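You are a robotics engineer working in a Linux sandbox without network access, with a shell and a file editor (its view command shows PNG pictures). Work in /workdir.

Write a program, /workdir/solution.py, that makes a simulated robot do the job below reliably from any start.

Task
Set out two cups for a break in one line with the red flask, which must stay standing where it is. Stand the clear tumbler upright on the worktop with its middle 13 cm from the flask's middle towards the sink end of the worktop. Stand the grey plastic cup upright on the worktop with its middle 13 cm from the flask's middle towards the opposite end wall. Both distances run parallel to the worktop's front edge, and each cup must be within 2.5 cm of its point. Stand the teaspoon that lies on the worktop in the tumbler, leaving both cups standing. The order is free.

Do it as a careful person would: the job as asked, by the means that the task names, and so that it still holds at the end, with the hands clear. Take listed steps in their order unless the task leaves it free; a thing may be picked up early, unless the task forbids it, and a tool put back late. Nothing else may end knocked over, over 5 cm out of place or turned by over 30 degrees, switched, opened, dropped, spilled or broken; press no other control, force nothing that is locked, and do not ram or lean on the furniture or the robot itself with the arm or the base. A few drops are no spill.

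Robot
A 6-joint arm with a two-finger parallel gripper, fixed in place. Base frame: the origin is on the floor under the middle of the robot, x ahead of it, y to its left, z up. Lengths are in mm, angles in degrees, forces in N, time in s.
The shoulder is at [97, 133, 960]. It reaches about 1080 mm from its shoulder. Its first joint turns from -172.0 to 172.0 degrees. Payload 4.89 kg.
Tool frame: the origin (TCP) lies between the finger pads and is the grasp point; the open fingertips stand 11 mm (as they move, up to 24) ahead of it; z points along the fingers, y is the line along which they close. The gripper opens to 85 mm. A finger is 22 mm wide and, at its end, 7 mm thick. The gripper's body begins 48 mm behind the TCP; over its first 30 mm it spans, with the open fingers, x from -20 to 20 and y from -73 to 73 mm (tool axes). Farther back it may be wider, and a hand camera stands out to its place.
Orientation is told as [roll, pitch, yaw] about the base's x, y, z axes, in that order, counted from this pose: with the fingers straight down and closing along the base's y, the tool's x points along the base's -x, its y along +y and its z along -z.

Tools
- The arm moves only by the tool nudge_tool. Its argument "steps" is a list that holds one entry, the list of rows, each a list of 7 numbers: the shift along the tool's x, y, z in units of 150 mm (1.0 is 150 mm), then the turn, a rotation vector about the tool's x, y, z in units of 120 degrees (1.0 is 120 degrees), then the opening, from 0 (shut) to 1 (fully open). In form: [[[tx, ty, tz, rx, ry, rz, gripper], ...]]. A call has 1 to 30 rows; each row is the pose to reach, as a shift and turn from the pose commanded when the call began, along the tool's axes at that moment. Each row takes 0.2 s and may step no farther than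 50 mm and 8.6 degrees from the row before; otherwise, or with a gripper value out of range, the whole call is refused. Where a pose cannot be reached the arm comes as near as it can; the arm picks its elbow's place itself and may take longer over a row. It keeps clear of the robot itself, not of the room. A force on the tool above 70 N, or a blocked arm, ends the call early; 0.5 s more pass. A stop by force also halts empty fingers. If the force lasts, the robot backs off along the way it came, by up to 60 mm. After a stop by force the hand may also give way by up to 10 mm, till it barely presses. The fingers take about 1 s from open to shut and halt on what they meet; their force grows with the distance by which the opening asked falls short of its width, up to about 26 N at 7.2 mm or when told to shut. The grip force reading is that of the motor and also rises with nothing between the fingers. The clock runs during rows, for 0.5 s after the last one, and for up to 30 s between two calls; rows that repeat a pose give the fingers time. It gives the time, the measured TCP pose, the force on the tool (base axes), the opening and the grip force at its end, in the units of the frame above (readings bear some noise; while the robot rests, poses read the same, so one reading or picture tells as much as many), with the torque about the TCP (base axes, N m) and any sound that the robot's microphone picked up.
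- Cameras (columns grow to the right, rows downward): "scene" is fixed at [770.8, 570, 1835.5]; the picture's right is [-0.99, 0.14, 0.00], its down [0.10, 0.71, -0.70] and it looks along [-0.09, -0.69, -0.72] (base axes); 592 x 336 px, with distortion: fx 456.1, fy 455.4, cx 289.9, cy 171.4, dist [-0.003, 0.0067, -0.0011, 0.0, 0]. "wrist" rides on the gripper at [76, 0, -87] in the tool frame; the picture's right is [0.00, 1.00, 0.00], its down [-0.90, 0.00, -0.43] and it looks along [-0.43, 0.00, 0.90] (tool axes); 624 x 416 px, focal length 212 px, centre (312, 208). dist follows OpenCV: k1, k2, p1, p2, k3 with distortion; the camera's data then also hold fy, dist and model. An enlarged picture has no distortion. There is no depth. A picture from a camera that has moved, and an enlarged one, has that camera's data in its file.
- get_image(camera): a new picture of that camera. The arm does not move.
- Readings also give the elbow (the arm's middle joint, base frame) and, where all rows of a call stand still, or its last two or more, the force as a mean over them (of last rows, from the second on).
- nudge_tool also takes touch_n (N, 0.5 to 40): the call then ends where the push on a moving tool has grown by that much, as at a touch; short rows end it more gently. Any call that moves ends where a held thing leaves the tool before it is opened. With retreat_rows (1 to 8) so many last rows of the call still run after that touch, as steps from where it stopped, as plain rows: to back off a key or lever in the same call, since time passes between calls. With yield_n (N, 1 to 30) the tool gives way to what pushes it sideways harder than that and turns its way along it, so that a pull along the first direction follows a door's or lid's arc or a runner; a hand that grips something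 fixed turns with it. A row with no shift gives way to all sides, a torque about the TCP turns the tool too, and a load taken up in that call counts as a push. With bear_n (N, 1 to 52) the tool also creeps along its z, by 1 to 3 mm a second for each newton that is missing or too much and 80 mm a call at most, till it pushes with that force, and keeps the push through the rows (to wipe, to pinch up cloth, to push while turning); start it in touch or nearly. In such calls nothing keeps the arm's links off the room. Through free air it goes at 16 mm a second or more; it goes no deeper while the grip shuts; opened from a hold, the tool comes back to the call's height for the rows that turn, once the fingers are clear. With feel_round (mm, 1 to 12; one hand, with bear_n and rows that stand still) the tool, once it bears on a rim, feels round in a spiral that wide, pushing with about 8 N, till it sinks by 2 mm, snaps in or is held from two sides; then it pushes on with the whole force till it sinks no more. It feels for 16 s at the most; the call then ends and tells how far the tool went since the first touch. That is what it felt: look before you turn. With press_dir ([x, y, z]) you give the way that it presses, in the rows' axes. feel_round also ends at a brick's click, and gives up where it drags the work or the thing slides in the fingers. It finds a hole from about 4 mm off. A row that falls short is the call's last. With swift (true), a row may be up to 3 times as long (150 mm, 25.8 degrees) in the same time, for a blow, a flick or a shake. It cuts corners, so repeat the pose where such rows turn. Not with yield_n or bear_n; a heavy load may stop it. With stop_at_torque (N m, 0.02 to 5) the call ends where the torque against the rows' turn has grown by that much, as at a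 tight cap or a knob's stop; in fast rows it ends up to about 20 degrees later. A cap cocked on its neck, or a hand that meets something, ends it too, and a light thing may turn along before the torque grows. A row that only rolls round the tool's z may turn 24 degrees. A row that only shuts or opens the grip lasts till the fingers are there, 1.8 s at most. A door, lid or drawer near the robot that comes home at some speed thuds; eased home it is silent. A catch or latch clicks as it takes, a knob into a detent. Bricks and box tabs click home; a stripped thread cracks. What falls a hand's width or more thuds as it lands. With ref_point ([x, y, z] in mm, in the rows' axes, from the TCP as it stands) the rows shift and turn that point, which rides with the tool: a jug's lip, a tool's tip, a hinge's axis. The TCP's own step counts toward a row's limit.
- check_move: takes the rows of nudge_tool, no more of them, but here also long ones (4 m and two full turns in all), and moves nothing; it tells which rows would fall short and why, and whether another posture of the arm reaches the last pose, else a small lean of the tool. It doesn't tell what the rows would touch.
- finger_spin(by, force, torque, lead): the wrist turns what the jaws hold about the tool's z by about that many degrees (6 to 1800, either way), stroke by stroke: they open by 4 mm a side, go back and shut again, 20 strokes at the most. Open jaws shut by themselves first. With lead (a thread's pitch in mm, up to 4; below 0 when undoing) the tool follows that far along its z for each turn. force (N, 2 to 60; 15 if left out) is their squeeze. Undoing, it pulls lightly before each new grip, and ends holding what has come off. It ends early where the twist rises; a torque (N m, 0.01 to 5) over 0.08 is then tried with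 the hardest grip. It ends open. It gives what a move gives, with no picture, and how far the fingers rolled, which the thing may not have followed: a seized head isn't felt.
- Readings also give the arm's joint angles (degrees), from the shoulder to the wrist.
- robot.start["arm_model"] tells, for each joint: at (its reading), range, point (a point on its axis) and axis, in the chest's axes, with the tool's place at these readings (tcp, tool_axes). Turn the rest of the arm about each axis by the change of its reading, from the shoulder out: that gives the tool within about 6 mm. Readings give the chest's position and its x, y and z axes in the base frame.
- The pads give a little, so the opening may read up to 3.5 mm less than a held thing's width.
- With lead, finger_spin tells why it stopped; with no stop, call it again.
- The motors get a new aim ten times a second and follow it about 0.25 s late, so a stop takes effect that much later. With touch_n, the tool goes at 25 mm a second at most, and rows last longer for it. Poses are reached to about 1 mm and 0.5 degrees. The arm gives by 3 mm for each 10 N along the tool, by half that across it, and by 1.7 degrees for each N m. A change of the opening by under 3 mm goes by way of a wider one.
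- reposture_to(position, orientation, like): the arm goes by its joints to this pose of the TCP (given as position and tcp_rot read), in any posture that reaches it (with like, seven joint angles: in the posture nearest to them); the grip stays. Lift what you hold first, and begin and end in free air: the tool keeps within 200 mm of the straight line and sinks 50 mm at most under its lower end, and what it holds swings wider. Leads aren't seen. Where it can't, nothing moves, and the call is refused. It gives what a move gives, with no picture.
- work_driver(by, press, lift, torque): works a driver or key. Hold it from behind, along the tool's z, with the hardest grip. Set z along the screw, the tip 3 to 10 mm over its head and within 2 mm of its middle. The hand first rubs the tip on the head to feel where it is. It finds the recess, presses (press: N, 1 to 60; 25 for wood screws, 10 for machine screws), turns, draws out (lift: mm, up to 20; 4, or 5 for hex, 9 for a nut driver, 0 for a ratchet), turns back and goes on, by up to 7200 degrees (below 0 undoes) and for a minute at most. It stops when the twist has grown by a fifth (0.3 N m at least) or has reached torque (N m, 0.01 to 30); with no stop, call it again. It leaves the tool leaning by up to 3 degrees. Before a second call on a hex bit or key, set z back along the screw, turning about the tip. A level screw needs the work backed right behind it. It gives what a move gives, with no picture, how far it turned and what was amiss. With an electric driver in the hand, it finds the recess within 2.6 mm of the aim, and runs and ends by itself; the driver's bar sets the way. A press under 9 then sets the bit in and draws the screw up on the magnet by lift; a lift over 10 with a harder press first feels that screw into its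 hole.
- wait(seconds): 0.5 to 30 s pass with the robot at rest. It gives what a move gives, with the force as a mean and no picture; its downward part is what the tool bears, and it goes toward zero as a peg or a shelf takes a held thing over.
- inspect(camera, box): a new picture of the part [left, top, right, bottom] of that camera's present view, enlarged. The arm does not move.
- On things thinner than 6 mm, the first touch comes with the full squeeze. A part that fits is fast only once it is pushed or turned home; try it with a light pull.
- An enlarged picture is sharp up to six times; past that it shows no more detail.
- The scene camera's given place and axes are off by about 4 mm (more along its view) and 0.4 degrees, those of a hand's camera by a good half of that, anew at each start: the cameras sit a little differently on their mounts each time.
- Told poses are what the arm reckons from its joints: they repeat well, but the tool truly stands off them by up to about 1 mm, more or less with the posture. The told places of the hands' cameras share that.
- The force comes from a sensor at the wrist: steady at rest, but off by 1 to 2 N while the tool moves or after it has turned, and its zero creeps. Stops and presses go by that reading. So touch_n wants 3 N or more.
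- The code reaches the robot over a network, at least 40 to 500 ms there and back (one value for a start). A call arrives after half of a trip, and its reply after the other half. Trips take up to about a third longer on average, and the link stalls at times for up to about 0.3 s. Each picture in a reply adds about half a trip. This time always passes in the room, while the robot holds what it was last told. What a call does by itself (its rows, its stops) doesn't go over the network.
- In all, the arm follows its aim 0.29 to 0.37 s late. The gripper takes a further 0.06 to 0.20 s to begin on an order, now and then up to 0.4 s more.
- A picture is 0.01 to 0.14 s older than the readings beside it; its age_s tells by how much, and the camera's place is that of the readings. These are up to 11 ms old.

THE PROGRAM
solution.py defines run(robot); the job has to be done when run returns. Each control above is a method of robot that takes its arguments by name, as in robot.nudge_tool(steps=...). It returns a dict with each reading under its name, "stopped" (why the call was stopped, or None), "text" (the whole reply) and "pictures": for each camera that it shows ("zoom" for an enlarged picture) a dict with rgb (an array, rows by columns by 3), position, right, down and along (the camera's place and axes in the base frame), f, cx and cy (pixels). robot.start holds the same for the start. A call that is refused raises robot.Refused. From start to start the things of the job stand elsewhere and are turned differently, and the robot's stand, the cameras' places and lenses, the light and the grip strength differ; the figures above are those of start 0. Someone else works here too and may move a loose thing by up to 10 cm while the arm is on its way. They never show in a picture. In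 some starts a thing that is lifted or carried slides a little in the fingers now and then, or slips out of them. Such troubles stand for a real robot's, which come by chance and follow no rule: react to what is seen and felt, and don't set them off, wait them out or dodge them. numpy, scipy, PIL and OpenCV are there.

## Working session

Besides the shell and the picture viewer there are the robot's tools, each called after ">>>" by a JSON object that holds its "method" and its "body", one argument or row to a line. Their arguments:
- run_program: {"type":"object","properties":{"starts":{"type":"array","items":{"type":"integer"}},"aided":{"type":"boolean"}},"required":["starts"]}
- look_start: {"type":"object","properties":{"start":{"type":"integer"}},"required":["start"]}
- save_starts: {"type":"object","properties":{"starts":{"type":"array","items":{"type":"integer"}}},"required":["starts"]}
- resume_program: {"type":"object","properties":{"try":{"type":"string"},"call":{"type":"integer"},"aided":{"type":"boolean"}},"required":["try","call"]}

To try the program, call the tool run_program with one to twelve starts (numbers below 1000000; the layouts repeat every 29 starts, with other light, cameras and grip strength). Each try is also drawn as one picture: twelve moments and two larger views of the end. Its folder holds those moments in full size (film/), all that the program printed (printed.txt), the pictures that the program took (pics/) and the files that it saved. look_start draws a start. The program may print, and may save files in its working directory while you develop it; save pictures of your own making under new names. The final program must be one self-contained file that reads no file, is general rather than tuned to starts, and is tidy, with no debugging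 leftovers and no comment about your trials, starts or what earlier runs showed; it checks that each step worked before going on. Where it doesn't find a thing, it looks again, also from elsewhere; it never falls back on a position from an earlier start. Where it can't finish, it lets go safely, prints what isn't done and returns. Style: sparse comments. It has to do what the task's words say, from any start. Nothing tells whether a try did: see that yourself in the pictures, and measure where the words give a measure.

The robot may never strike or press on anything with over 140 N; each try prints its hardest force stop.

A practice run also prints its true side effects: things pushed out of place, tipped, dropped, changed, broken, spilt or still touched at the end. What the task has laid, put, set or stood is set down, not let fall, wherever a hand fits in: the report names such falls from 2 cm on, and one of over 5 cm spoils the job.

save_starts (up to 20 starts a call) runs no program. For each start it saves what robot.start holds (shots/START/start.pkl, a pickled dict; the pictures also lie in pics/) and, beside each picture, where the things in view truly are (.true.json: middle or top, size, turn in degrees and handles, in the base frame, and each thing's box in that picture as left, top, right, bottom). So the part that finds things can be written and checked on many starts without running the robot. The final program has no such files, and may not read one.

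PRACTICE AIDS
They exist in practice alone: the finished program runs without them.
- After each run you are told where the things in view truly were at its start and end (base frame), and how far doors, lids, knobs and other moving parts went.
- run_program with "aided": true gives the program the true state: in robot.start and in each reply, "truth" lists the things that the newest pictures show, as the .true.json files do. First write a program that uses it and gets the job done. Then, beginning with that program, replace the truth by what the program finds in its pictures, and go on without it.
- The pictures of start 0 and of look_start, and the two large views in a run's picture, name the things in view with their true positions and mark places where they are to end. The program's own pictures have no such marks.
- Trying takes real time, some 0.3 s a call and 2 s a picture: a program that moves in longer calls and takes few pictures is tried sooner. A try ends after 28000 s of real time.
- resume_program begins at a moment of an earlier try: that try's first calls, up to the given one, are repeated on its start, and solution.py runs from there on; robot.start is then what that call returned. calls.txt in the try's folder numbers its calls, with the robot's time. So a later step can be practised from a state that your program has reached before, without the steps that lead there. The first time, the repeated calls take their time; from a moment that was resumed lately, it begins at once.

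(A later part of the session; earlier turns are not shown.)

View /workdir/dev/a.png

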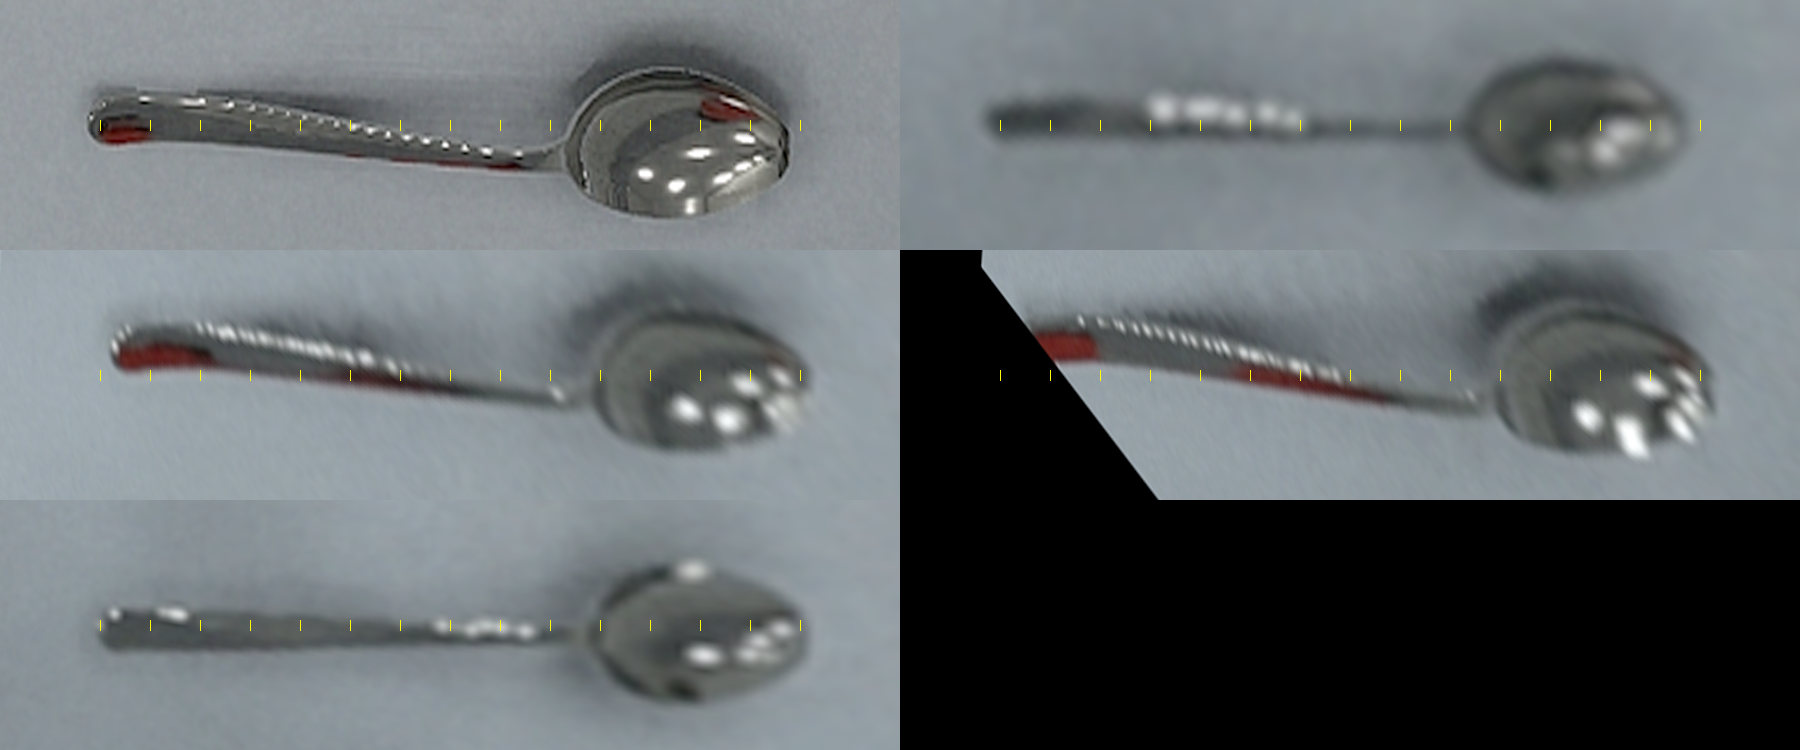

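View /workdir/runs/002_start0/film.png

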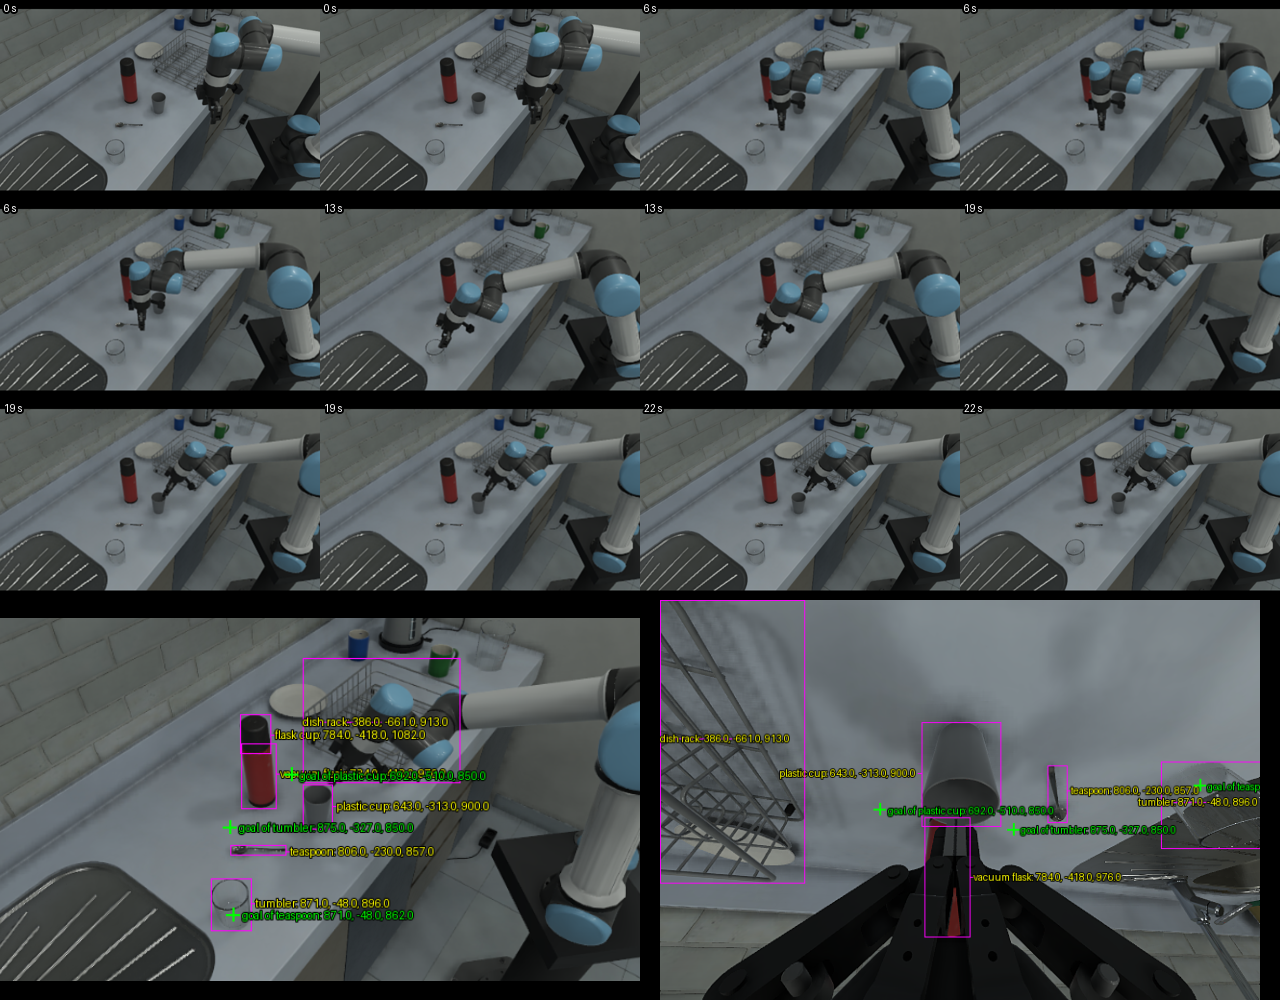

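```bash
cd /workdir; cat > dev/p0_head.py <<'E'
"""Set the tumbler and the plastic cup out beside the flask and stand the teaspoon in the tumbler.

Lengths are in mm and angles in degrees. A hand pose is [x, y, z, heading, tilt, roll]:
a positive tilt swings the fingers from straight down towards the heading.
"""
from collections import namedtuple
from itertools import product

import cv2
import numpy as np
from scipy import ndimage
from scipy.spatial.transform import Rotation

Round = namedtuple("Round", "foot rim height")

TOP = 850.0
DEPTH = 630.0
RACK_HEIGHT = 130.0
SHAPES = {"flask": Round(38, 38, 265), "tumbler": Round(35, 39.5, 92), "cup": Round(28, 36.5, 100)}
GLASS_FLOOR = 12.0
SPACING = 130.0
TOLERANCE = 25.0
OPEN = 85.0
SPOON_GAP = 30.0
CARRY = 32.0
DOWN = np.diag([-1.0, 1.0, -1.0])


class Setback(Exception):
    """A step did not work out; the job goes on from a fresh look."""


def unit(angle):
    a = np.radians(angle)
    return np.stack([np.cos(a), np.sin(a)], -1)


def bearing(v):
    return np.degrees(np.arctan2(v[..., 1], v[..., 0]))


def wrap(angle):
    return (angle + 180) % 360 - 180


def dist(a, b):
    return np.linalg.norm(np.asarray(a)[..., :2] - np.asarray(b)[..., :2], axis=-1)


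def grid(*axes):
    return np.stack(np.meshgrid(*axes, indexing="ij"), -1).reshape(-1, len(axes)).astype(float)


def axes_of(pose):
    pose = np.asarray(pose, float)
    angles = pose.reshape(-1, 6)[:, [4, 5, 3]] * [-1, 1, 1]
    return (Rotation.from_euler("yxz", angles, degrees=True).as_matrix() @ DOWN).reshape(pose.shape[:-1] + (3, 3))


def shifted(pose, up=0.0, back=0.0):
    out = np.array(pose, float)
    out[..., :3] += [0, 0, up] - back * axes_of(pose)[..., 2]
    return out


def spoon_spine(s):
    """Points of the spoon's middle line in its own frame; s runs from -70 (handle end) to 70 (tip)."""
    s = np.asarray(s, float)
    return np.stack([s, 0 * s, np.interp(s, [-70, -55, -35, 0, 15, 25, 70], [1.5, 2, 4.5, 10.5, 13, 12, 9])], -1)


def lying(place, points):
    """Spoon-frame points in the base frame, for a spoon lying at place [x, y, direction]."""
    place = np.asarray(place, float)[..., None, :]
    xy = place[..., :2] + points[:, :1] * unit(place[..., 2]) + points[:, 1:2] * unit(place[..., 2] + 90)
    return np.concatenate([xy, 0 * xy[..., :1] + TOP + points[:, 2:]], -1)
E
cat > dev/p2_arm.py <<'E'
class Arm:
    """Moves the hand, and knows where the links would be at any hand pose."""

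    def __init__(self, robot):
        self.robot = robot
        model = robot.start["arm_model"]
        point, axis = np.array(model["point"]), np.array(model["axis"])
        self.base = point[0] + robot.start["chest position"]
        self.upper = np.linalg.norm(np.cross(point[3] - point[1], axis[1]))
        self.fore = np.linalg.norm(np.cross(point[4] - point[3], axis[1]))
        self.offset = (point[5] - point[0]) @ axis[1]
        self.link = abs((point[6] - point[5]) @ axis[5])
        self.hand = (model["tcp"] - point[5]) @ axis[6]
        self.gap = OPEN
        self.note(robot.start)

    def note(self, reading):
        self.width = reading["width"]
        self.force = np.array(reading["ft_force"])
        tilt, roll, heading = Rotation.from_euler("xyz", reading["tcp_rot"], degrees=True).as_euler("yxz", degrees=True)
        joints = reading["joint angles"]
        rough = joints[0] - joints[6]
        self.pose = np.array([*reading["position"], rough + wrap(heading - rough), -tilt, roll])

    def outward(self, place):
        """The heading at which the last joint is in the middle of its range."""
        v = np.asarray(place)[..., :2] - self.base[:2]
        return bearing(v) - np.degrees(np.arctan2(self.offset, np.linalg.norm(v, axis=-1)))

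    def links(self, poses):
        """Whether each pose is within reach, and balls (centres, radii) that cover wrist and forearm."""
        axes = axes_of(poses)
        x, z = axes[..., 0], axes[..., 2]
        wrist = poses[:, :3] - self.hand * z - self.base
        span = np.linalg.norm(wrist[:, :2], axis=1)
        swing = bearing(wrist) - np.degrees(np.arcsin(np.clip(self.offset / span, -1, 1)))
        side = np.c_[unit(swing + 90), 0 * swing]
        ahead = np.cross(z, side)
        bend = np.linalg.norm(ahead, axis=1)
        ahead /= bend[:, None] + 1e-9
        spin = np.degrees(np.arctan2(np.sum(np.cross(-ahead, x) * z, 1), np.sum(-ahead * x, 1)))
        knee = wrist - self.link * ahead
        end = knee - self.offset * side
        reach = np.linalg.norm(end, axis=1, keepdims=True)
        along = (self.upper ** 2 - self.fore ** 2 + reach ** 2) / (2 * reach)
        elbow = (along * end + np.sqrt(np.maximum(self.upper ** 2 - along ** 2, 0)) * np.cross(end, side)) / reach
        able = (reach[:, 0] < self.upper + self.fore - 4) & (reach[:, 0] > 230) & (span > self.offset + 90)
        able &= (np.abs(spin) < 171) & (bend > 0.4)
        runs = [(wrist, knee - 20 * ahead, 5), (knee, end - 20 * side, 6), (end, elbow, 11)]
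        centres = np.concatenate([np.linspace(a, b, n, axis=1) for a, b, n in runs], 1) + self.base
        return able, centres, np.r_[np.full(21, 44.0), 70]

    @staticmethod
    def hand_balls(gap):
        """Balls [x, y, z, radius] that cover the hand, in the tool frame; the first six are the fingers."""
        tip = np.interp(gap, [0, 30, 60, OPEN], [24, 23, 19, 11])
        half = gap / 2
        pairs = [(half + 4, tip - 9, 12), (half + 7, tip - 26, 13), (half + 14, tip - 47, 22),
                 (half / 2 + 29, -55, 23), (45, -78, 23)]
        balls = [(0, side * y, z, r) for y, z, r in pairs for side in (-1, 1)]
        balls += [(0, 0, -72, 24), (-37, 0, -102, 27), (52, 0, -114, 16), (82, 0, -99, 25)]
        return np.array(balls + [(0, 0, z, 41) for z in range(-105, -270, -27)], float)

    def follow(self, stops, speed=40.0, touch=None):
        """Go through the poses in straight lines at speed mm a row; tell why it ended early, if it did."""
        path, last = [], self.pose
        for stop in stops:
            change = stop - last
            rows = max(np.linalg.norm(change[:3]) / speed, np.linalg.norm(change[3:]) / 6.5)
            ramp = 1 if touch else 3
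            count = int(rows) + ramp
            pace = np.minimum(np.minimum(np.arange(count), np.arange(count)[::-1]) + 1, ramp)
            path += list(last + np.outer(np.cumsum(pace) / pace.sum(), change))
            last = stop
        path.append(last)
        for part in np.array_split(np.array(path), (len(path) + 29) // 30):
            now = axes_of(self.pose)
            shift = (part[:, :3] - self.pose[:3]) @ now / 150
            turn = Rotation.from_matrix(now.T @ axes_of(part)).as_rotvec(degrees=True) / 120
            rows = np.c_[shift, turn, np.full(len(part), self.gap / OPEN)]
            reply = self.robot.nudge_tool(steps=[rows.tolist()], **({"touch_n": touch} if touch else {}))
            self.note(reply)
            if reply["stopped"]:
                return reply["stopped"]
        return None

    def move(self, *stops, **how):
        stopped = self.follow(stops, **how)
        if stopped:
            raise Setback(f"a move ended early: {stopped}")
        if np.linalg.norm(self.pose[:3] - stops[-1][:3]) > 12:
            raise Setback("the hand fell short of its pose")

    def grip(self, gap, rows=3):
        gaps = np.r_[np.linspace(self.gap, gap, rows + 1)[1:], gap, gap]
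        self.gap = gap
        self.note(self.robot.nudge_tool(steps=[[[0.0] * 6 + [float(g / OPEN)] for g in gaps]]))


class Planner:
    """Chooses grips and routes that keep the whole arm clear of what stands on the worktop."""

    def __init__(self, arm, world):
        self.arm, self.world = arm, world
        self.random = np.random.default_rng(0)

    def room(self, poses, gap, posts, load=None):
        """Least distance of arm, hand and load from the posts, the wall and the worktop, per pose."""
        shape, poses = poses.shape[:-1], poses.reshape(-1, 6)
        able, link_centres, link_radii = self.arm.links(poses)
        hand = self.arm.hand_balls(gap)
        balls = hand if load is None else np.vstack([hand, load])
        centres = poses[:, None, :3] + balls[:, :3] @ axes_of(poses).transpose(0, 2, 1)
        centres, radii = np.concatenate([centres, link_centres], 1), np.r_[balls[:, 3], link_radii]
        room = (centres[:, 6:len(hand), 2] - TOP - hand[6:, 3]).min(1) + 10
        room = np.minimum(room, (link_centres[..., 2] - TOP - link_radii).min(1))
        room = np.minimum(room, (DEPTH - self.world.depth(centres) - radii).min(1))
        for x, y, radius, top in posts:
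            out = np.hypot(centres[..., 0] - x, centres[..., 1] - y) - radius
            over = centres[..., 2] - top
            apart = np.hypot(np.maximum(out, 0), np.maximum(over, 0)) + np.minimum(np.maximum(out, over), 0)
            room = np.minimum(room, (apart - radii).min(1))
        return np.where(able, room, -999.0).reshape(shape)

    def room_along(self, stops, *args):
        lines = [np.linspace(a, b, 4) for a, b in zip(stops, stops[1:])]
        return self.room(np.concatenate(lines), *args).min(0)

    @staticmethod
    def tightness(room):
        return np.where(room < 3, np.inf, np.maximum(35 - room, 0) ** 2 / 15)

    def route(self, goal, posts, load=None, level=False):
        """Stops that lead to the goal pose; a level route keeps the present height and tilt."""
        start, gap = self.arm.pose, max(self.arm.gap, min(self.arm.width, OPEN))
        ends = self.room(np.array([start, goal]), gap, posts, load)
        least = min(8, ends[ends > -900].min(initial=99) - 2)

        def cost(a, b):
            a, b = np.broadcast_arrays(np.atleast_2d(a), np.atleast_2d(b))
            length = np.linalg.norm((b - a) * [1, 1, 1, 2.5, 4, 4], axis=1)
            line = np.linspace(a, b, 33)[1:]
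            room = self.room(line, gap, posts, load)
            risk = (np.maximum(50 - room, 0) / 12) ** 2
            if load is not None:
                risk += np.maximum(70 - self.world.depth(line), 0) / 15
            return np.where(room.min(0) < least, np.inf, 40 + length * (1 + risk.mean(0)))

        count = 160
        via = start + self.random.uniform(-0.2, 1.2, (count, 6)).clip(0, 1)[:, [0, 0, 0, 1, 2, 2]] * (goal - start)
        via[:, :2] += self.random.normal(size=(count, 2)) * self.random.uniform(10, 200, (count, 1))
        if not level:
            via[:, 2] += self.random.uniform(0, 1, count) ** 2 * np.maximum(TOP + 380 - via[:, 2], 0)
        first, last = cost(start, via), cost(via, goal)
        i, j = grid(np.argsort(first)[:48:3], np.argsort(last)[:48:3]).astype(int).T
        double = first[i] + cost(via[i], via[j]) + last[j]
        one, two = np.argmin(first + last), np.argmin(double)
        price, stops = min([(cost(start, goal)[0], []), (first[one] + last[one], [via[one]]),
                            (double[two], [via[i[two]], via[j[two]]])], key=lambda option: option[0])
        if np.isinf(price):
            raise Setback("no clear route")
        return stops + [goal]

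    @staticmethod
    def over_cup(grasp):
        return shifted(grasp, up=34, back=14)

    def cup_stances(self, name, place, tilts, posts):
        """Per tilt, the best pose to hold a cup that stands at place, and its cost."""
        turns = np.arange(-160, 161, 10)
        poses = grid([place[0]], [place[1]], [TOP + SHAPES[name].height - 17], self.arm.outward(place) + turns, tilts, [0])
        poses = shifted(poses, back=2).reshape(len(turns), len(tilts), 6)
        room = self.room_along([shifted(poses, up=-5), shifted(poses, up=CARRY), self.over_cup(poses)], OPEN, posts)
        cost = self.tightness(room) + 0.06 * np.abs(turns)[:, None]
        return poses[cost.argmin(0), np.arange(len(tilts))], cost.min(0)

    def cup_move(self, name, goal):
        """Cost and grasp pose for taking a cup to goal; the tilt has to suit both ends."""
        tilts = np.arange(0, 66, 5)
        posts = self.world.posts(without=[name])
        grasps, taking = self.cup_stances(name, self.world.places[name], tilts, posts)
        cost = taking + self.cup_stances(name, goal, tilts, posts)[1] + 0.4 * tilts
        return cost.min(), grasps[cost.argmin()]

    def spoon_grasps(self, place, styles):
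        """Poses with the fingertips on the worktop astride the handle, for styles [station, turn, lean, roll]."""
        station, turn, lean, roll = styles.T
        spot = place[:2] + station[:, None] * unit(place[2])
        outward = self.arm.outward(spot)
        poses = np.c_[spot, 0 * lean, outward + wrap(place[2] + 180 + turn - outward), -lean, roll]
        axes = axes_of(poses)
        poses[:, :2] -= (axes @ [-2, 0, 19])[:, :2]
        poses[:, 2] = TOP - (axes[:, 2] @ grid([-11, 11], [-SPOON_GAP / 2 - 7, SPOON_GAP / 2 + 7], [23]).T).min(1)
        return poses

    @staticmethod
    def over_spoon(grasp):
        return shifted(grasp, up=30, back=20)

    def spoon_pick(self, place, posts):
        """Cost and style of the best grip on a spoon that lies at place."""
        styles = grid([-36, -44], [0, -5, 5, -11, 11], [5, 12, 20, 28, 36, 45], [0, -7, 7, -14, 14])
        poses = self.spoon_grasps(place, styles)
        room = self.room_along([poses, self.over_spoon(poses)], SPOON_GAP, posts)
        cost = self.tightness(room) + np.abs(styles - [-36, 0, 25, 0]) @ [0.8, 0.8, 0.5, 2.0]
        return cost.min(), styles[cost.argmin()]

    def spoon_stance(self, tip, direction):
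        """The pose that stands a held spoon (its tip and direction in the tool frame) on the tumbler's floor."""
        centre = self.world.places["tumbler"]
        turn, lean = grid(np.arange(-120, 121, 10), [0, 6, 12]).T
        tilt = np.degrees(np.arctan2(direction[0], direction[2])) - lean
        heading = self.arm.outward(centre) + turn
        poses = np.c_[centre - 0.7 * lean[:, None] * unit(heading), 0 * turn + TOP + GLASS_FLOOR, heading, tilt, 0 * turn]
        poses[:, :3] -= axes_of(poses) @ tip
        stops = [shifted(poses, up=110), poses, shifted(poses, up=25, back=55)]
        room = self.room_along(stops, SPOON_GAP, self.world.posts(without=["spoon", "tumbler"]))
        over_rim = self.room(poses, SPOON_GAP, self.world.posts(without=["spoon"]))
        cost = self.tightness(room) + self.tightness(np.where(over_rim > 1, over_rim + 20, 0))
        cost += 0.06 * np.abs(turn) + 0.5 * np.abs(lean - 10)
        if np.isinf(cost.min()):
            raise Setback("no clear way to stand the spoon in the tumbler")
        return poses[cost.argmin()]
E
cat > dev/aided.py <<'E'
import pickle
NAMES={'tumbler':'tumbler','plastic cup':'cup','vacuum flask':'flask','teaspoon':'spoon'}
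class World:
    def __init__(s,robot):
        s.robot=robot; s.places={}; s.along=unit(45); s.inward=unit(-45); s.front=500; s.log=[]; s.raw={}
        s.take(robot.start,'start')
    def take(s,r,tag):
        for t in r.get('truth',[]):
            if t['name'] in NAMES:
                n=NAMES[t['name']]; p=np.array(t['centre'][:2]+([t['yaw']] if n=='spoon' else []))
                s.places[n]=p; s.raw[n]=t
            if t['name']=='right worktop': s.front=np.array(t['top'][:2])@s.inward-335
        s.log.append(dict(tag=tag,pictures=r['pictures'],truth=r['truth'],raw=dict(s.raw),pose=s.arm.pose if hasattr(s,'arm') else None,width=s.arm.width if hasattr(s,'arm') else 85))
        print('LOOK',tag,{NAMES[t['name']]:(t['centre'],t['yaw'],t['tilt']) for t in r['truth'] if t['name'] in NAMES})
    def look(s,tag,cam='wrist'): s.take(s.robot.get_image(camera=cam),tag)
    def depth(s,p): return p[...,:2]@s.inward-s.front
    def posts(s,without=()):
        out=[]
        for n,p in s.places.items():
            if n in without: continue
            if n=='spoon': out+=[[*q[:2],r,TOP+14] for q,r in zip(lying(p,spoon_spine([-62,-40,-18,5,35,56])),[9,9,9,9,15,15])]
            else: out.append([*p,SHAPES[n].rim,TOP+SHAPES[n].height])
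        return np.array(out)
    def goal(s,n): return s.places['flask']+(SPACING if n=='tumbler' else -SPACING)*s.along
class Spy:
    def __init__(s,r): s.r=r; s.start=r.start; s.Refused=r.Refused
    def __getattr__(s,k):
        def f(**a):
            r=getattr(s.r,k)(**a)
            if k=='nudge_tool': print('   ',r['clock'],len(a['steps'][0]),a.get('touch_n'),r['position'],r['tcp_rot'],'F',r['ft_force'],'w',r['width'],r['gripper_force'],r['stopped'],{x:r[x] for x in r if 'sound' in x or 'hear' in x})
            return r
        return f
def run(robot):
    robot=Spy(robot)
    arm=Arm(robot); w=World(robot); w.arm=arm; pl=Planner(arm,w)
    def survey(tag):
        c=np.mean([p[:2] for p in w.places.values()],0); c=c+(150-w.depth(c))*w.inward
        arm.move(*pl.route(np.array([*c,TOP+330,-45,0,0]),w.posts())); w.look(tag); w.look(tag,'scene')
    try:
        survey('survey')
        for name in ('tumbler','cup'):
          for attempt in range(3):
           try:
            for k in range(3):
                cost,g=pl.cup_move(name,w.goal(name)); print(name,cost,g)
                was=w.places[name]
                if k==0: arm.move(*pl.route(shifted(pl.over_cup(g),up=45),w.posts())); w.look('high '+name); continue
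                arm.move(*pl.route(pl.over_cup(g),w.posts())); w.look('over '+name)
                if dist(was,w.places[name])<2: break
            arm.move(pl.over_cup(g)); arm.move(g,speed=5,touch=6)
            arm.grip(2*SHAPES[name].rim-14); w.look('grip '+name)
            g=arm.pose; arm.move(shifted(g,up=CARRY),speed=12); w.look('lift '+name)
            posts=w.posts([name]); p=pl.cup_stances(name,w.goal(name),[g[4]],posts)[0][0]
            load=np.c_[np.array([[0,0,h] for h in (0,-35,-65)])@axes_of(g),[42]*3]
            arm.move(*pl.route(shifted(p,up=CARRY),posts,load,True),speed=25); w.look('carried '+name); w.look('carried '+name,'scene')
            print(arm.follow([shifted(p,up=8)],speed=5,touch=5) or arm.follow([shifted(p,up=-8)],speed=1.5,touch=4))
            arm.grip(OPEN); w.look('open '+name); arm.move(pl.over_cup(arm.pose),speed=12); w.look('left '+name)
            break
           except Setback as e:
            print('SETBACK',e); arm.grip(OPEN); w.look('setback'); arm.move(pl.over_cup(arm.pose),speed=12); survey('again')
        survey('mid')
        for attempt in range(3):
          try:
            for k in range(3):
                cost,st=pl.spoon_pick(w.places['spoon'],w.posts(['spoon'])); g=pl.spoon_grasps(w.places['spoon'],st[None])[0]; print('spoon',cost,st,g)
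                was=w.places['spoon']
                if k==0: arm.grip(SPOON_GAP)
                arm.move(*pl.route(pl.over_spoon(g),w.posts())); w.look('over spoon')
                if dist(was,w.places['spoon'])<2: break
            arm.move(shifted(g,up=8),speed=5,touch=6); print(arm.follow([shifted(g,up=-6)],speed=1.2,touch=4),arm.pose-g)
            arm.move(shifted(g,up=1.5)); arm.grip(0); w.look('grip spoon')
            g=arm.pose; pts=(lying(was,spoon_spine([-70,-35,0,35,58,70]))-g[:3])@axes_of(g)
            arm.move(pl.over_spoon(g),speed=12); w.look('lift spoon')
            if arm.width<3: raise Setback('no spoon')
            p=pl.spoon_stance(pts[-1],pts[-1]-pts[1]); print(p)
            arm.move(*pl.route(shifted(p,up=110),w.posts(['spoon']),np.c_[pts[:5],[8,8,8,15,15]]),speed=25); w.look('carried spoon'); w.look('carried spoon','scene')
            print(arm.follow([shifted(p,up=10)],speed=5,touch=4) or arm.follow([shifted(p,up=-6)],speed=1.2,touch=3),arm.pose-p); w.look('down spoon')
            arm.grip(SPOON_GAP); w.look('open spoon'); arm.move(shifted(arm.pose,up=25,back=55),speed=12); w.look('left spoon')
            break
          except Setback as e:
            print('SETBACK',e); w.look('setback'); arm.move(shifted(arm.pose,up=30),speed=12); survey('again')
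        w.places.pop('spoon'); posts=np.vstack([w.posts(),[*w.places['tumbler'],60,TOP+150]])
        c=w.places['flask']+50*w.along; c=c-max(110,w.depth(c)-200)*w.inward
        arm.move(*pl.route(np.array([*c,TOP+330,-45,10,0]),posts)); arm.grip(OPEN); w.look('end'); w.look('end','scene')
    finally:
        pickle.dump(w.log,open('log.pkl','wb'))
E
cat dev/p0_head.py dev/p2_arm.py dev/aided.py > solution.py
cat > dev/mock.py <<'E'
import pickle,json,numpy as np,sys,time
sys.path.insert(0,'.')
import solution as S
for i in range(19):
    class R: pass
    r=R(); r.start=pickle.load(open(f'shots/{i}/start.pkl','rb')); r.start['truth']=json.load(open(f'shots/{i}/pics/000_scene.true.json'))['things']
    S.print=lambda *a:None
    arm=S.Arm(r); w=S.World(r); pl=S.Planner(arm,w)
    if i==0: print(vars(arm), arm.links(arm.pose[None])[1][0,[0,5,11,21]],r.start['elbow'])
    t=time.time();o=[]
    for n in('tumbler','cup'):
        c,g=pl.cup_move(n,w.goal(n)); p,c2=pl.cup_stances(n,w.goal(n),[g[4]],w.posts([n])); o.append((round(c,1),g[3:5].round(),p[0,3].round(),pl.room(p,85,w.posts([n])).round()))
        w.places[n]=w.goal(n)
    c,st=pl.spoon_pick(w.places['spoon'],w.posts(['spoon'])); g=pl.spoon_grasps(w.places['spoon'],st[None])[0]
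    pts=(S.lying(w.places['spoon'],S.spoon_spine([-35,70]))-g[:3])@S.axes_of(g)
    try: p=pl.spoon_stance(pts[1],pts[1]-pts[0])[3:5].round()
    except S.Setback: p=None
    pl.route(pl.over_spoon(g),w.posts())
    print(i,*o[0],'|',*o[1],'|',round(c,1),st,p,round(time.time()-t,2))
E
python3 dev/mock.py
```

```text
{'robot': <__main__.R object at 0x7fda9138c1a0>, 'base': array([6.0e+01, 1.0e-01, 9.6e+02]), 'upper': np.float64(425.0376698885238), 'fore': np.float64(392.03655279451334), 'offset': np.float64(134.03824), 'link': np.float64(99.97755), 'hand': np.float64(242.09936), 'gap': 85.0, 'width': 85.2, 'force': array([0., 0., 0.]), 'pose': array([5.1040e+02, 1.5000e+01, 1.1809e+03, 0.0000e+00, 1.0000e-01,
       0.0000e+00])} [[ 509.97745712   15.         1422.99899126]
 [ 413.6007588    41.58973881 1422.83078202]
 [ 377.95228731  -87.62108219 1422.83078202]
 [   2.21435303   16.0427049  1380.78934158]] [3.8, 23.0, 1381.0]
0 9.3 [-13.  10.] -0.0 [30.] | 3.0 [-40.   0.] 2.0 [40.] | 1.5 [-36.   0.  28.   0.] [-40.  52.] 0.42
1 26.7 [-26.  45.] -53.0 [25.] | 5.8 [-60.  10.] -8.0 [37.] | 1.5 [-36.   0.  28.   0.] [-43.  52.] 0.38
2 15.8 [-16.  35.] -71.0 [39.] | 12.4 [-55.  25.] -16.0 [38.] | 1.5 [-36.   0.  28.   0.] [-41.  52.] 0.38
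3 3.5 [-30.   0.] -82.0 [32.] | 1.2 [-87.   0.] -85.0 [34.] | 6.7 [-36.   0.  12.   0.] [-42.  68.] 0.37
4 14.4 [-30.  25.] -65.0 [30.] | 2.4 [-63.   0.] -2.0 [36.] | 1.5 [-36.   0.  28.   0.] [-35.  52.] 0.38
5 21.8 [-6. 50.] -59.0 [32.] | 15.8 [-60.  35.] -23.0 [35.] | 1.5 [-36.   0.  28.   0.] [-39.  52.] 0.36
6 8.9 [-12.  10.] 0.0 [28.] | 3.0 [-38.   0.] 2.0 [40.] | 1.5 [-36.   0.  28.   0.] [-40.  52.] 0.38
7 15.0 [-21.  30.] -72.0 [35.] | 2.4 [-40.   0.] -0.0 [39.] | 24.8 [-36. -11.   5.   0.] [-72.  75.] 0.36
8 2.4 [-27.   0.] -88.0 [36.] | 1.5 [-69.   0.] -88.0 [33.] | 3.8 [-36.   0.  20.   0.] [-48.  60.] 0.37
9 13.2 [-11.  10.] -6.0 [26.] | 2.5 [-45.   0.] -85.0 [34.] | 1.5 [-36.   0.  28.   0.] [-36.  52.] 0.37
10 9.4 [-23.  15.] -72.0 [31.] | 3.0 [-63.   0.] 0.0 [39.] | 1.5 [-36.   0.  28.   0.] [-42.  52.] 0.37
11 6.7 [-21.  10.] -77.0 [33.] | 1.9 [-53.   0.] -87.0 [34.] | 1.5 [-36.   0.  28.   0.] [-37.  52.] 0.37
12 6.2 [-32.   5.] -6.0 [30.] | 1.8 [-58.   0.] -86.0 [35.] | 76.1 [-44.  11.  45.  -7.] [-66.  37.] 0.36
13 11.8 [-15.  10.] 2.0 [26.] | 3.0 [-40.   0.] 1.0 [40.] | 1.5 [-36.   0.  28.   0.] [-38.  52.] 0.36
14 10.4 [-23.  20.] -74.0 [35.] | 4.9 [-43.   5.] -10.0 [32.] | 1.5 [-36.   0.  28.   0.] [-44.  52.] 0.36
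15 19.1 [-16.  35.] -59.0 [28.] | 7.9 [-49.  15.] -15.0 [34.] | 1.5 [-36.   0.  28.   0.] [-39.  52.] 0.36
16 11.7 [-13.  10.] 2.0 [26.] | 2.4 [-66.   0.] -86.0 [35.] | 2.5 [-36.   0.  20.   0.] [-38.  60.] 0.37
17 15.7 [-15.  30.] -70.0 [32.] | 2.2 [-62.   0.] -7.0 [33.] | 1.5 [-36.   0.  28.   0.] [-40.  52.] 0.36
18 10.5 [-88.  10.] -77.0 [33.] | 2.9 [-62.   0.] -80.0 [30.] | 6.8 [-36.   0.  12.   0.] [-37.  68.] 0.35
```

>>> {"method": "run_program", "body": {
  "starts": [0,5,12],
  "aided": true
}}

```text
start 0: the program ran to its end; ended at 120 s after 69 calls; force stops 0; side effects: none; picture: runs/003_start0/film.png
truly, at the start (base frame, mm): tumbler middle [871.0, -48.0, 896.0], turned -137.0 degrees; right worktop top [472.0, -713.0, 850.0], turned -135.0 degrees; plastic cup middle [643.0, -313.0, 900.0], turned -8.0 degrees; teaspoon middle [806.0, -230.0, 857.0], turned -6.0 degrees; glass top [871.0, -48.0, 862.0], turned -137.0 degrees; vacuum flask middle [784.0, -418.0, 976.0], turned -135.0 degrees
truly, at the end (base frame, mm): tumbler middle [877.0, -327.0, 896.0], turned -125.0 degrees; right worktop top [472.0, -713.0, 850.0], turned -135.0 degrees; plastic cup middle [692.0, -510.0, 900.0], turned 34.0 degrees; teaspoon middle [886.0, -335.0, 917.0], turned 134.0 degrees; vacuum flask middle [784.0, -418.0, 976.0], turned -135.0 degrees; flask cup middle [784.0, -418.0, 1082.0], turned -135.0 degrees
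.7, -91.8] F [0.9, -0.5, -3.1] w 8.4 25.6 None {}
    98.8 17 None [871.8, -322.1, 1086.3] [-0.3, -52.7, -40.6] F [2.1, 0.7, -6.5] w 8.4 25.5 None {}
LOOK carried spoon {'tumbler': ([877.0, -327.0, 896.0], -125.0, 0), 'cup': ([692.0, -510.0, 900.0], 34.0, 0), 'spoon': ([881.0, -330.0, 1039.0], 136.0, 81), 'flask': ([784.0, -418.0, 976.0], -135.0, 0)}
LOOK carried spoon {'tumbler': ([877.0, -327.0, 896.0], -125.0, 0), 'cup': ([692.0, -510.0, 900.0], 34.0, 0), 'spoon': ([881.0, -330.0, 1039.0], 136.0, 81), 'flask': ([784.0, -418.0, 976.0], -135.0, 0)}
    104.3 21 4 [871.4, -322.2, 987.0] [0.4, -52.4, -40.6] F [1.0, 0.7, -0.9] w 8.4 25.7 None {}
    107.4 15 3 [871.3, -322.4, 977.3] [0.5, -52.4, -40.7] F [-0.1, -0.5, 0.8] w 8.4 26.1 stopped in row 12: the force on the tool changed by as much as was asked; the commanded pose now lies on the row's line, as far along as the tool got {}
stopped in row 12: the force on the tool changed by as much as was asked; the commanded pose now lies on the row's line, as far along as the tool got [-0.30545263  0.08519556  0.44395509  0.17574192 -0.05334057  0.30507015]
LOOK down spoon {'tumbler': ([877.0, -327.0, 896.0], -125.0, 0), 'cup': ([692.0, -510.0, 900.0], 34.0, 0), 'spoon': ([881.0, -330.0, 930.0], 134.0, 80), 'flask': ([784.0, -418.0, 976.0], -135.0, 0)}
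    110.2 5 None [871.3, -322.4, 977.3] [0.4, -52.4, -40.7] F [-0.7, -0.3, 0.5] w 29.6 0.1 None {}
LOOK open spoon {'tumbler': ([877.0, -327.0, 896.0], -125.0, 0), 'cup': ([692.0, -510.0, 900.0], 34.0, 0), 'spoon': ([886.0, -335.0, 917.0], 134.0, 54), 'flask': ([784.0, -418.0, 976.0], -135.0, 0)}
    113.3 10 None [838.4, -293.5, 1036.0] [0.4, -52.4, -40.6] F [-0.9, 0.3, -0.2] w 29.6 0.1 None {}
LOOK left spoon {'tumbler': ([877.0, -327.0, 896.0], -125.0, 0), 'cup': ([692.0, -510.0, 900.0], 34.0, 0), 'spoon': ([886.0, -335.0, 917.0], 134.0, 54), 'flask': ([784.0, -418.0, 976.0], -135.0, 0)}
    116.5 10 None [715.3, -278.7, 1180.6] [-0.1, -10.1, -44.9] F [0.3, -0.3, 3.4] w 29.6 0.1 None {}
    119.2 5 None [715.4, -278.7, 1180.5] [-0.1, -10.1, -44.9] F [-0.5, 0.3, 2.9] w 85.2 0.0 None {}
LOOK end {'tumbler': ([877.0, -327.0, 896.0], -125.0, 0), 'cup': ([692.0, -510.0, 900.0], 34.0, 0), 'spoon': ([886.0, -335.0, 917.0], 134.0, 54), 'flask': ([784.0, -418.0, 976.0], -135.0, 0)}
LOOK end {'tumbler': ([877.0, -327.0, 896.0], -125.0, 0), 'cup': ([692.0, -510.0, 900.0], 34.0, 0), 'spoon': ([886.0, -335.0, 917.0], 134.0, 54), 'flask': ([784.0, -418.0, 976.0], -135.0, 0)}

start 5: the program ran to its end; ended at 125 s after 68 calls; force stops 0; side effects: none; picture: runs/003_start5/film.png
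truly, at the start (base frame, mm): tumbler middle [827.0, 57.0, 896.0], turned 85.0 degrees; plastic cup middle [557.0, -594.0, 900.0], turned -10.0 degrees; teaspoon middle [554.0, -266.0, 857.0], turned 12.0 degrees; glass top [827.0, 57.0, 862.0], turned 85.0 degrees; vacuum flask middle [859.0, -634.0, 976.0], turned -135.0 degrees
truly, at the end (base frame, mm): tumbler middle [951.0, -541.0, 896.0], turned 32.0 degrees; right worktop top [472.0, -713.0, 850.0], turned -135.0 degrees; plastic cup middle [767.0, -726.0, 900.0], turned 27.0 degrees; teaspoon middle [960.0, -550.0, 917.0], turned 136.0 degrees; glass top [951.0, -541.0, 862.0], turned 32.0 degrees; vacuum flask middle [859.0, -634.0, 976.0], turned -135.0 degrees; flask cup middle [859.0, -634.0, 1082.0], turned -135.0 degrees
976.79928826  -38.58482827   52.55481187
    0.        ]
    102.5 30 None [943.2, -537.5, 1085.8] [-0.3, -52.7, -38.4] F [-2.9, 2.7, 12.4] w 8.5 22.2 None {}
LOOK carried spoon {'tumbler': ([951.0, -541.0, 896.0], 32.0, 0), 'cup': ([767.0, -726.0, 900.0], 27.0, 0), 'spoon': ([954.0, -546.0, 1041.0], 137.0, 81), 'flask': ([859.0, -634.0, 976.0], -135.0, 0)}
LOOK carried spoon {'tumbler': ([951.0, -541.0, 896.0], 32.0, 0), 'cup': ([767.0, -726.0, 900.0], 27.0, 0), 'spoon': ([954.0, -546.0, 1041.0], 137.0, 81), 'flask': ([859.0, -634.0, 976.0], -135.0, 0)}
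    108.2 21 4 [944.3, -537.3, 986.9] [0.3, -52.4, -38.9] F [-0.1, 0.1, 0.2] w 8.5 22.0 None {}
    111.7 15 3 [944.5, -536.8, 975.9] [0.3, -52.4, -38.9] F [0.4, -1.1, -0.2] w 8.5 21.8 stopped in row 14: the force on the tool changed by as much as was asked; the commanded pose now lies on the row's line, as far along as the tool got {}
stopped in row 14: the force on the tool changed by as much as was asked; the commanded pose now lies on the row's line, as far along as the tool got [ 0.20266612  0.33516518 -0.89928826 -0.07748403 -0.1544322   0.18304302]
LOOK down spoon {'tumbler': ([951.0, -541.0, 896.0], 32.0, 0), 'cup': ([767.0, -726.0, 900.0], 27.0, 0), 'spoon': ([955.0, -545.0, 930.0], 136.0, 80), 'flask': ([859.0, -634.0, 976.0], -135.0, 0)}
    114.3 5 None [944.5, -536.8, 975.7] [0.3, -52.4, -38.9] F [0.0, -0.6, -1.0] w 30.5 0.1 None {}
LOOK open spoon {'tumbler': ([951.0, -541.0, 896.0], 32.0, 0), 'cup': ([767.0, -726.0, 900.0], 27.0, 0), 'spoon': ([960.0, -550.0, 917.0], 136.0, 53), 'flask': ([859.0, -634.0, 976.0], -135.0, 0)}
    117.5 10 None [910.5, -509.9, 1033.8] [0.3, -52.4, -38.9] F [-0.4, -0.9, -1.2] w 30.5 0.0 None {}
LOOK left spoon {'tumbler': ([951.0, -541.0, 896.0], 32.0, 0), 'cup': ([767.0, -726.0, 900.0], 27.0, 0), 'spoon': ([960.0, -550.0, 917.0], 136.0, 53), 'flask': ([859.0, -634.0, 976.0], -135.0, 0)}
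    122.0 16 None [644.4, -348.9, 1180.3] [-0.1, -10.0, -44.8] F [-0.3, -1.2, -5.8] w 30.5 0.0 None {}
    124.7 5 None [644.4, -349.1, 1180.3] [-0.1, -10.0, -44.8] F [-0.5, -1.2, -5.5] w 85.2 0.1 None {}
LOOK end {'tumbler': ([951.0, -541.0, 896.0], 32.0, 0), 'cup': ([767.0, -726.0, 900.0], 27.0, 0), 'spoon': ([960.0, -550.0, 917.0], 136.0, 53), 'flask': ([859.0, -634.0, 976.0], -135.0, 0)}
LOOK end {'tumbler': ([951.0, -541.0, 896.0], 32.0, 0), 'cup': ([767.0, -726.0, 900.0], 27.0, 0), 'spoon': ([960.0, -550.0, 917.0], 136.0, 53), 'flask': ([859.0, -634.0, 976.0], -135.0, 0)}

start 12: the program ran to its end; ended at 157 s after 93 calls; force stops 0; side effects: none; picture: runs/003_start12/film.png
truly, at the start (base frame, mm): tumbler middle [673.0, -224.0, 896.0], turned -158.0 degrees; plastic cup middle [466.0, -398.0, 900.0], turned -54.0 degrees; teaspoon middle [588.0, -416.0, 857.0], turned -130.0 degrees; vacuum flask middle [668.0, -440.0, 976.0], turned -135.0 degrees; flask cup middle [668.0, -440.0, 1082.0], turned -135.0 degrees
truly, at the end (base frame, mm): tumbler middle [759.0, -349.0, 896.0], turned -134.0 degrees; right worktop top [402.0, -783.0, 850.0], turned -135.0 degrees; plastic cup middle [577.0, -532.0, 900.0], turned -85.0 degrees; teaspoon middle [587.0, -416.0, 857.0], turned -130.0 degrees; vacuum flask middle [668.0, -440.0, 976.0], turned -135.0 degrees; flask cup middle [668.0, -440.0, 1082.0], turned -135.0 degrees
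1, 44.8, 54.0] F [-0.8, 0.6, 0.5] w 29.9 0.1 stopped in row 10: the force on the tool changed by as much as was asked; the commanded pose now lies on the row's line, as far along as the tool got {}
stopped in row 10: the force on the tool changed by as much as was asked; the commanded pose now lies on the row's line, as far along as the tool got [-0.32769093 -0.19694161 -0.44355345  0.15403796 -0.24742236 -0.14813453]
    137.9 4 None [619.1, -370.9, 878.1] [-9.4, 44.6, 54.4] F [-0.1, 0.3, 0.0] w 29.9 0.0 None {}
    140.3 5 None [619.1, -370.9, 877.9] [-9.4, 44.6, 53.9] F [0.1, 0.1, -0.2] w 0.0 20.3 None {}
LOOK grip spoon {'tumbler': ([759.0, -349.0, 896.0], -134.0, 0), 'cup': ([577.0, -532.0, 900.0], -85.0, 0), 'spoon': ([587.0, -416.0, 857.0], -130.0, 5), 'flask': ([668.0, -440.0, 976.0], -135.0, 0)}
    142.6 7 None [624.9, -357.7, 921.8] [-9.4, 44.6, 53.9] F [-0.6, 0.6, -0.2] w 0.0 19.7 None {}
LOOK lift spoon {'tumbler': ([759.0, -349.0, 896.0], -134.0, 0), 'cup': ([577.0, -532.0, 900.0], -85.0, 0), 'spoon': ([587.0, -416.0, 857.0], -130.0, 5), 'flask': ([668.0, -440.0, 976.0], -135.0, 0)}
SETBACK no spoon
LOOK setback {'tumbler': ([759.0, -349.0, 896.0], -134.0, 0), 'cup': ([577.0, -532.0, 900.0], -85.0, 0), 'spoon': ([587.0, -416.0, 857.0], -130.0, 5), 'flask': ([668.0, -440.0, 976.0], -135.0, 0)}
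    144.8 6 None [624.9, -357.9, 952.4] [-9.4, 44.6, 53.9] F [-0.8, 0.2, -0.8] w 0.0 20.1 None {}
    151.0 26 None [567.7, -355.2, 1180.0] [0.0, -0.2, -44.5] F [-5.9, -0.3, 4.0] w 0.0 19.5 None {}
LOOK again {'tumbler': ([759.0, -349.0, 896.0], -134.0, 0), 'cup': ([577.0, -532.0, 900.0], -85.0, 0), 'spoon': ([587.0, -416.0, 857.0], -130.0, 5), 'flask': ([668.0, -440.0, 976.0], -135.0, 0)}
LOOK again {'tumbler': ([759.0, -349.0, 896.0], -134.0, 0), 'cup': ([577.0, -532.0, 900.0], -85.0, 0), 'spoon': ([587.0, -416.0, 857.0], -130.0, 5), 'flask': ([668.0, -440.0, 976.0], -135.0, 0)}
    153.2 5 None [626.0, -326.4, 1179.9] [-0.1, -9.9, -45.0] F [-6.3, 0.4, 4.3] w 0.0 20.0 None {}
    156.3 5 None [626.0, -326.5, 1180.0] [-0.1, -9.9, -45.0] F [-7.0, 0.5, 4.3] w 85.3 0.1 None {}
LOOK end {'tumbler': ([759.0, -349.0, 896.0], -134.0, 0), 'cup': ([577.0, -532.0, 900.0], -85.0, 0), 'spoon': ([587.0, -416.0, 857.0], -130.0, 5), 'flask': ([668.0, -440.0, 976.0], -135.0, 0)}
LOOK end {'tumbler': ([759.0, -349.0, 896.0], -134.0, 0), 'cup': ([577.0, -532.0, 900.0], -85.0, 0), 'spoon': ([587.0, -416.0, 857.0], -130.0, 5), 'flask': ([668.0, -440.0, 976.0], -135.0, 0)}
```

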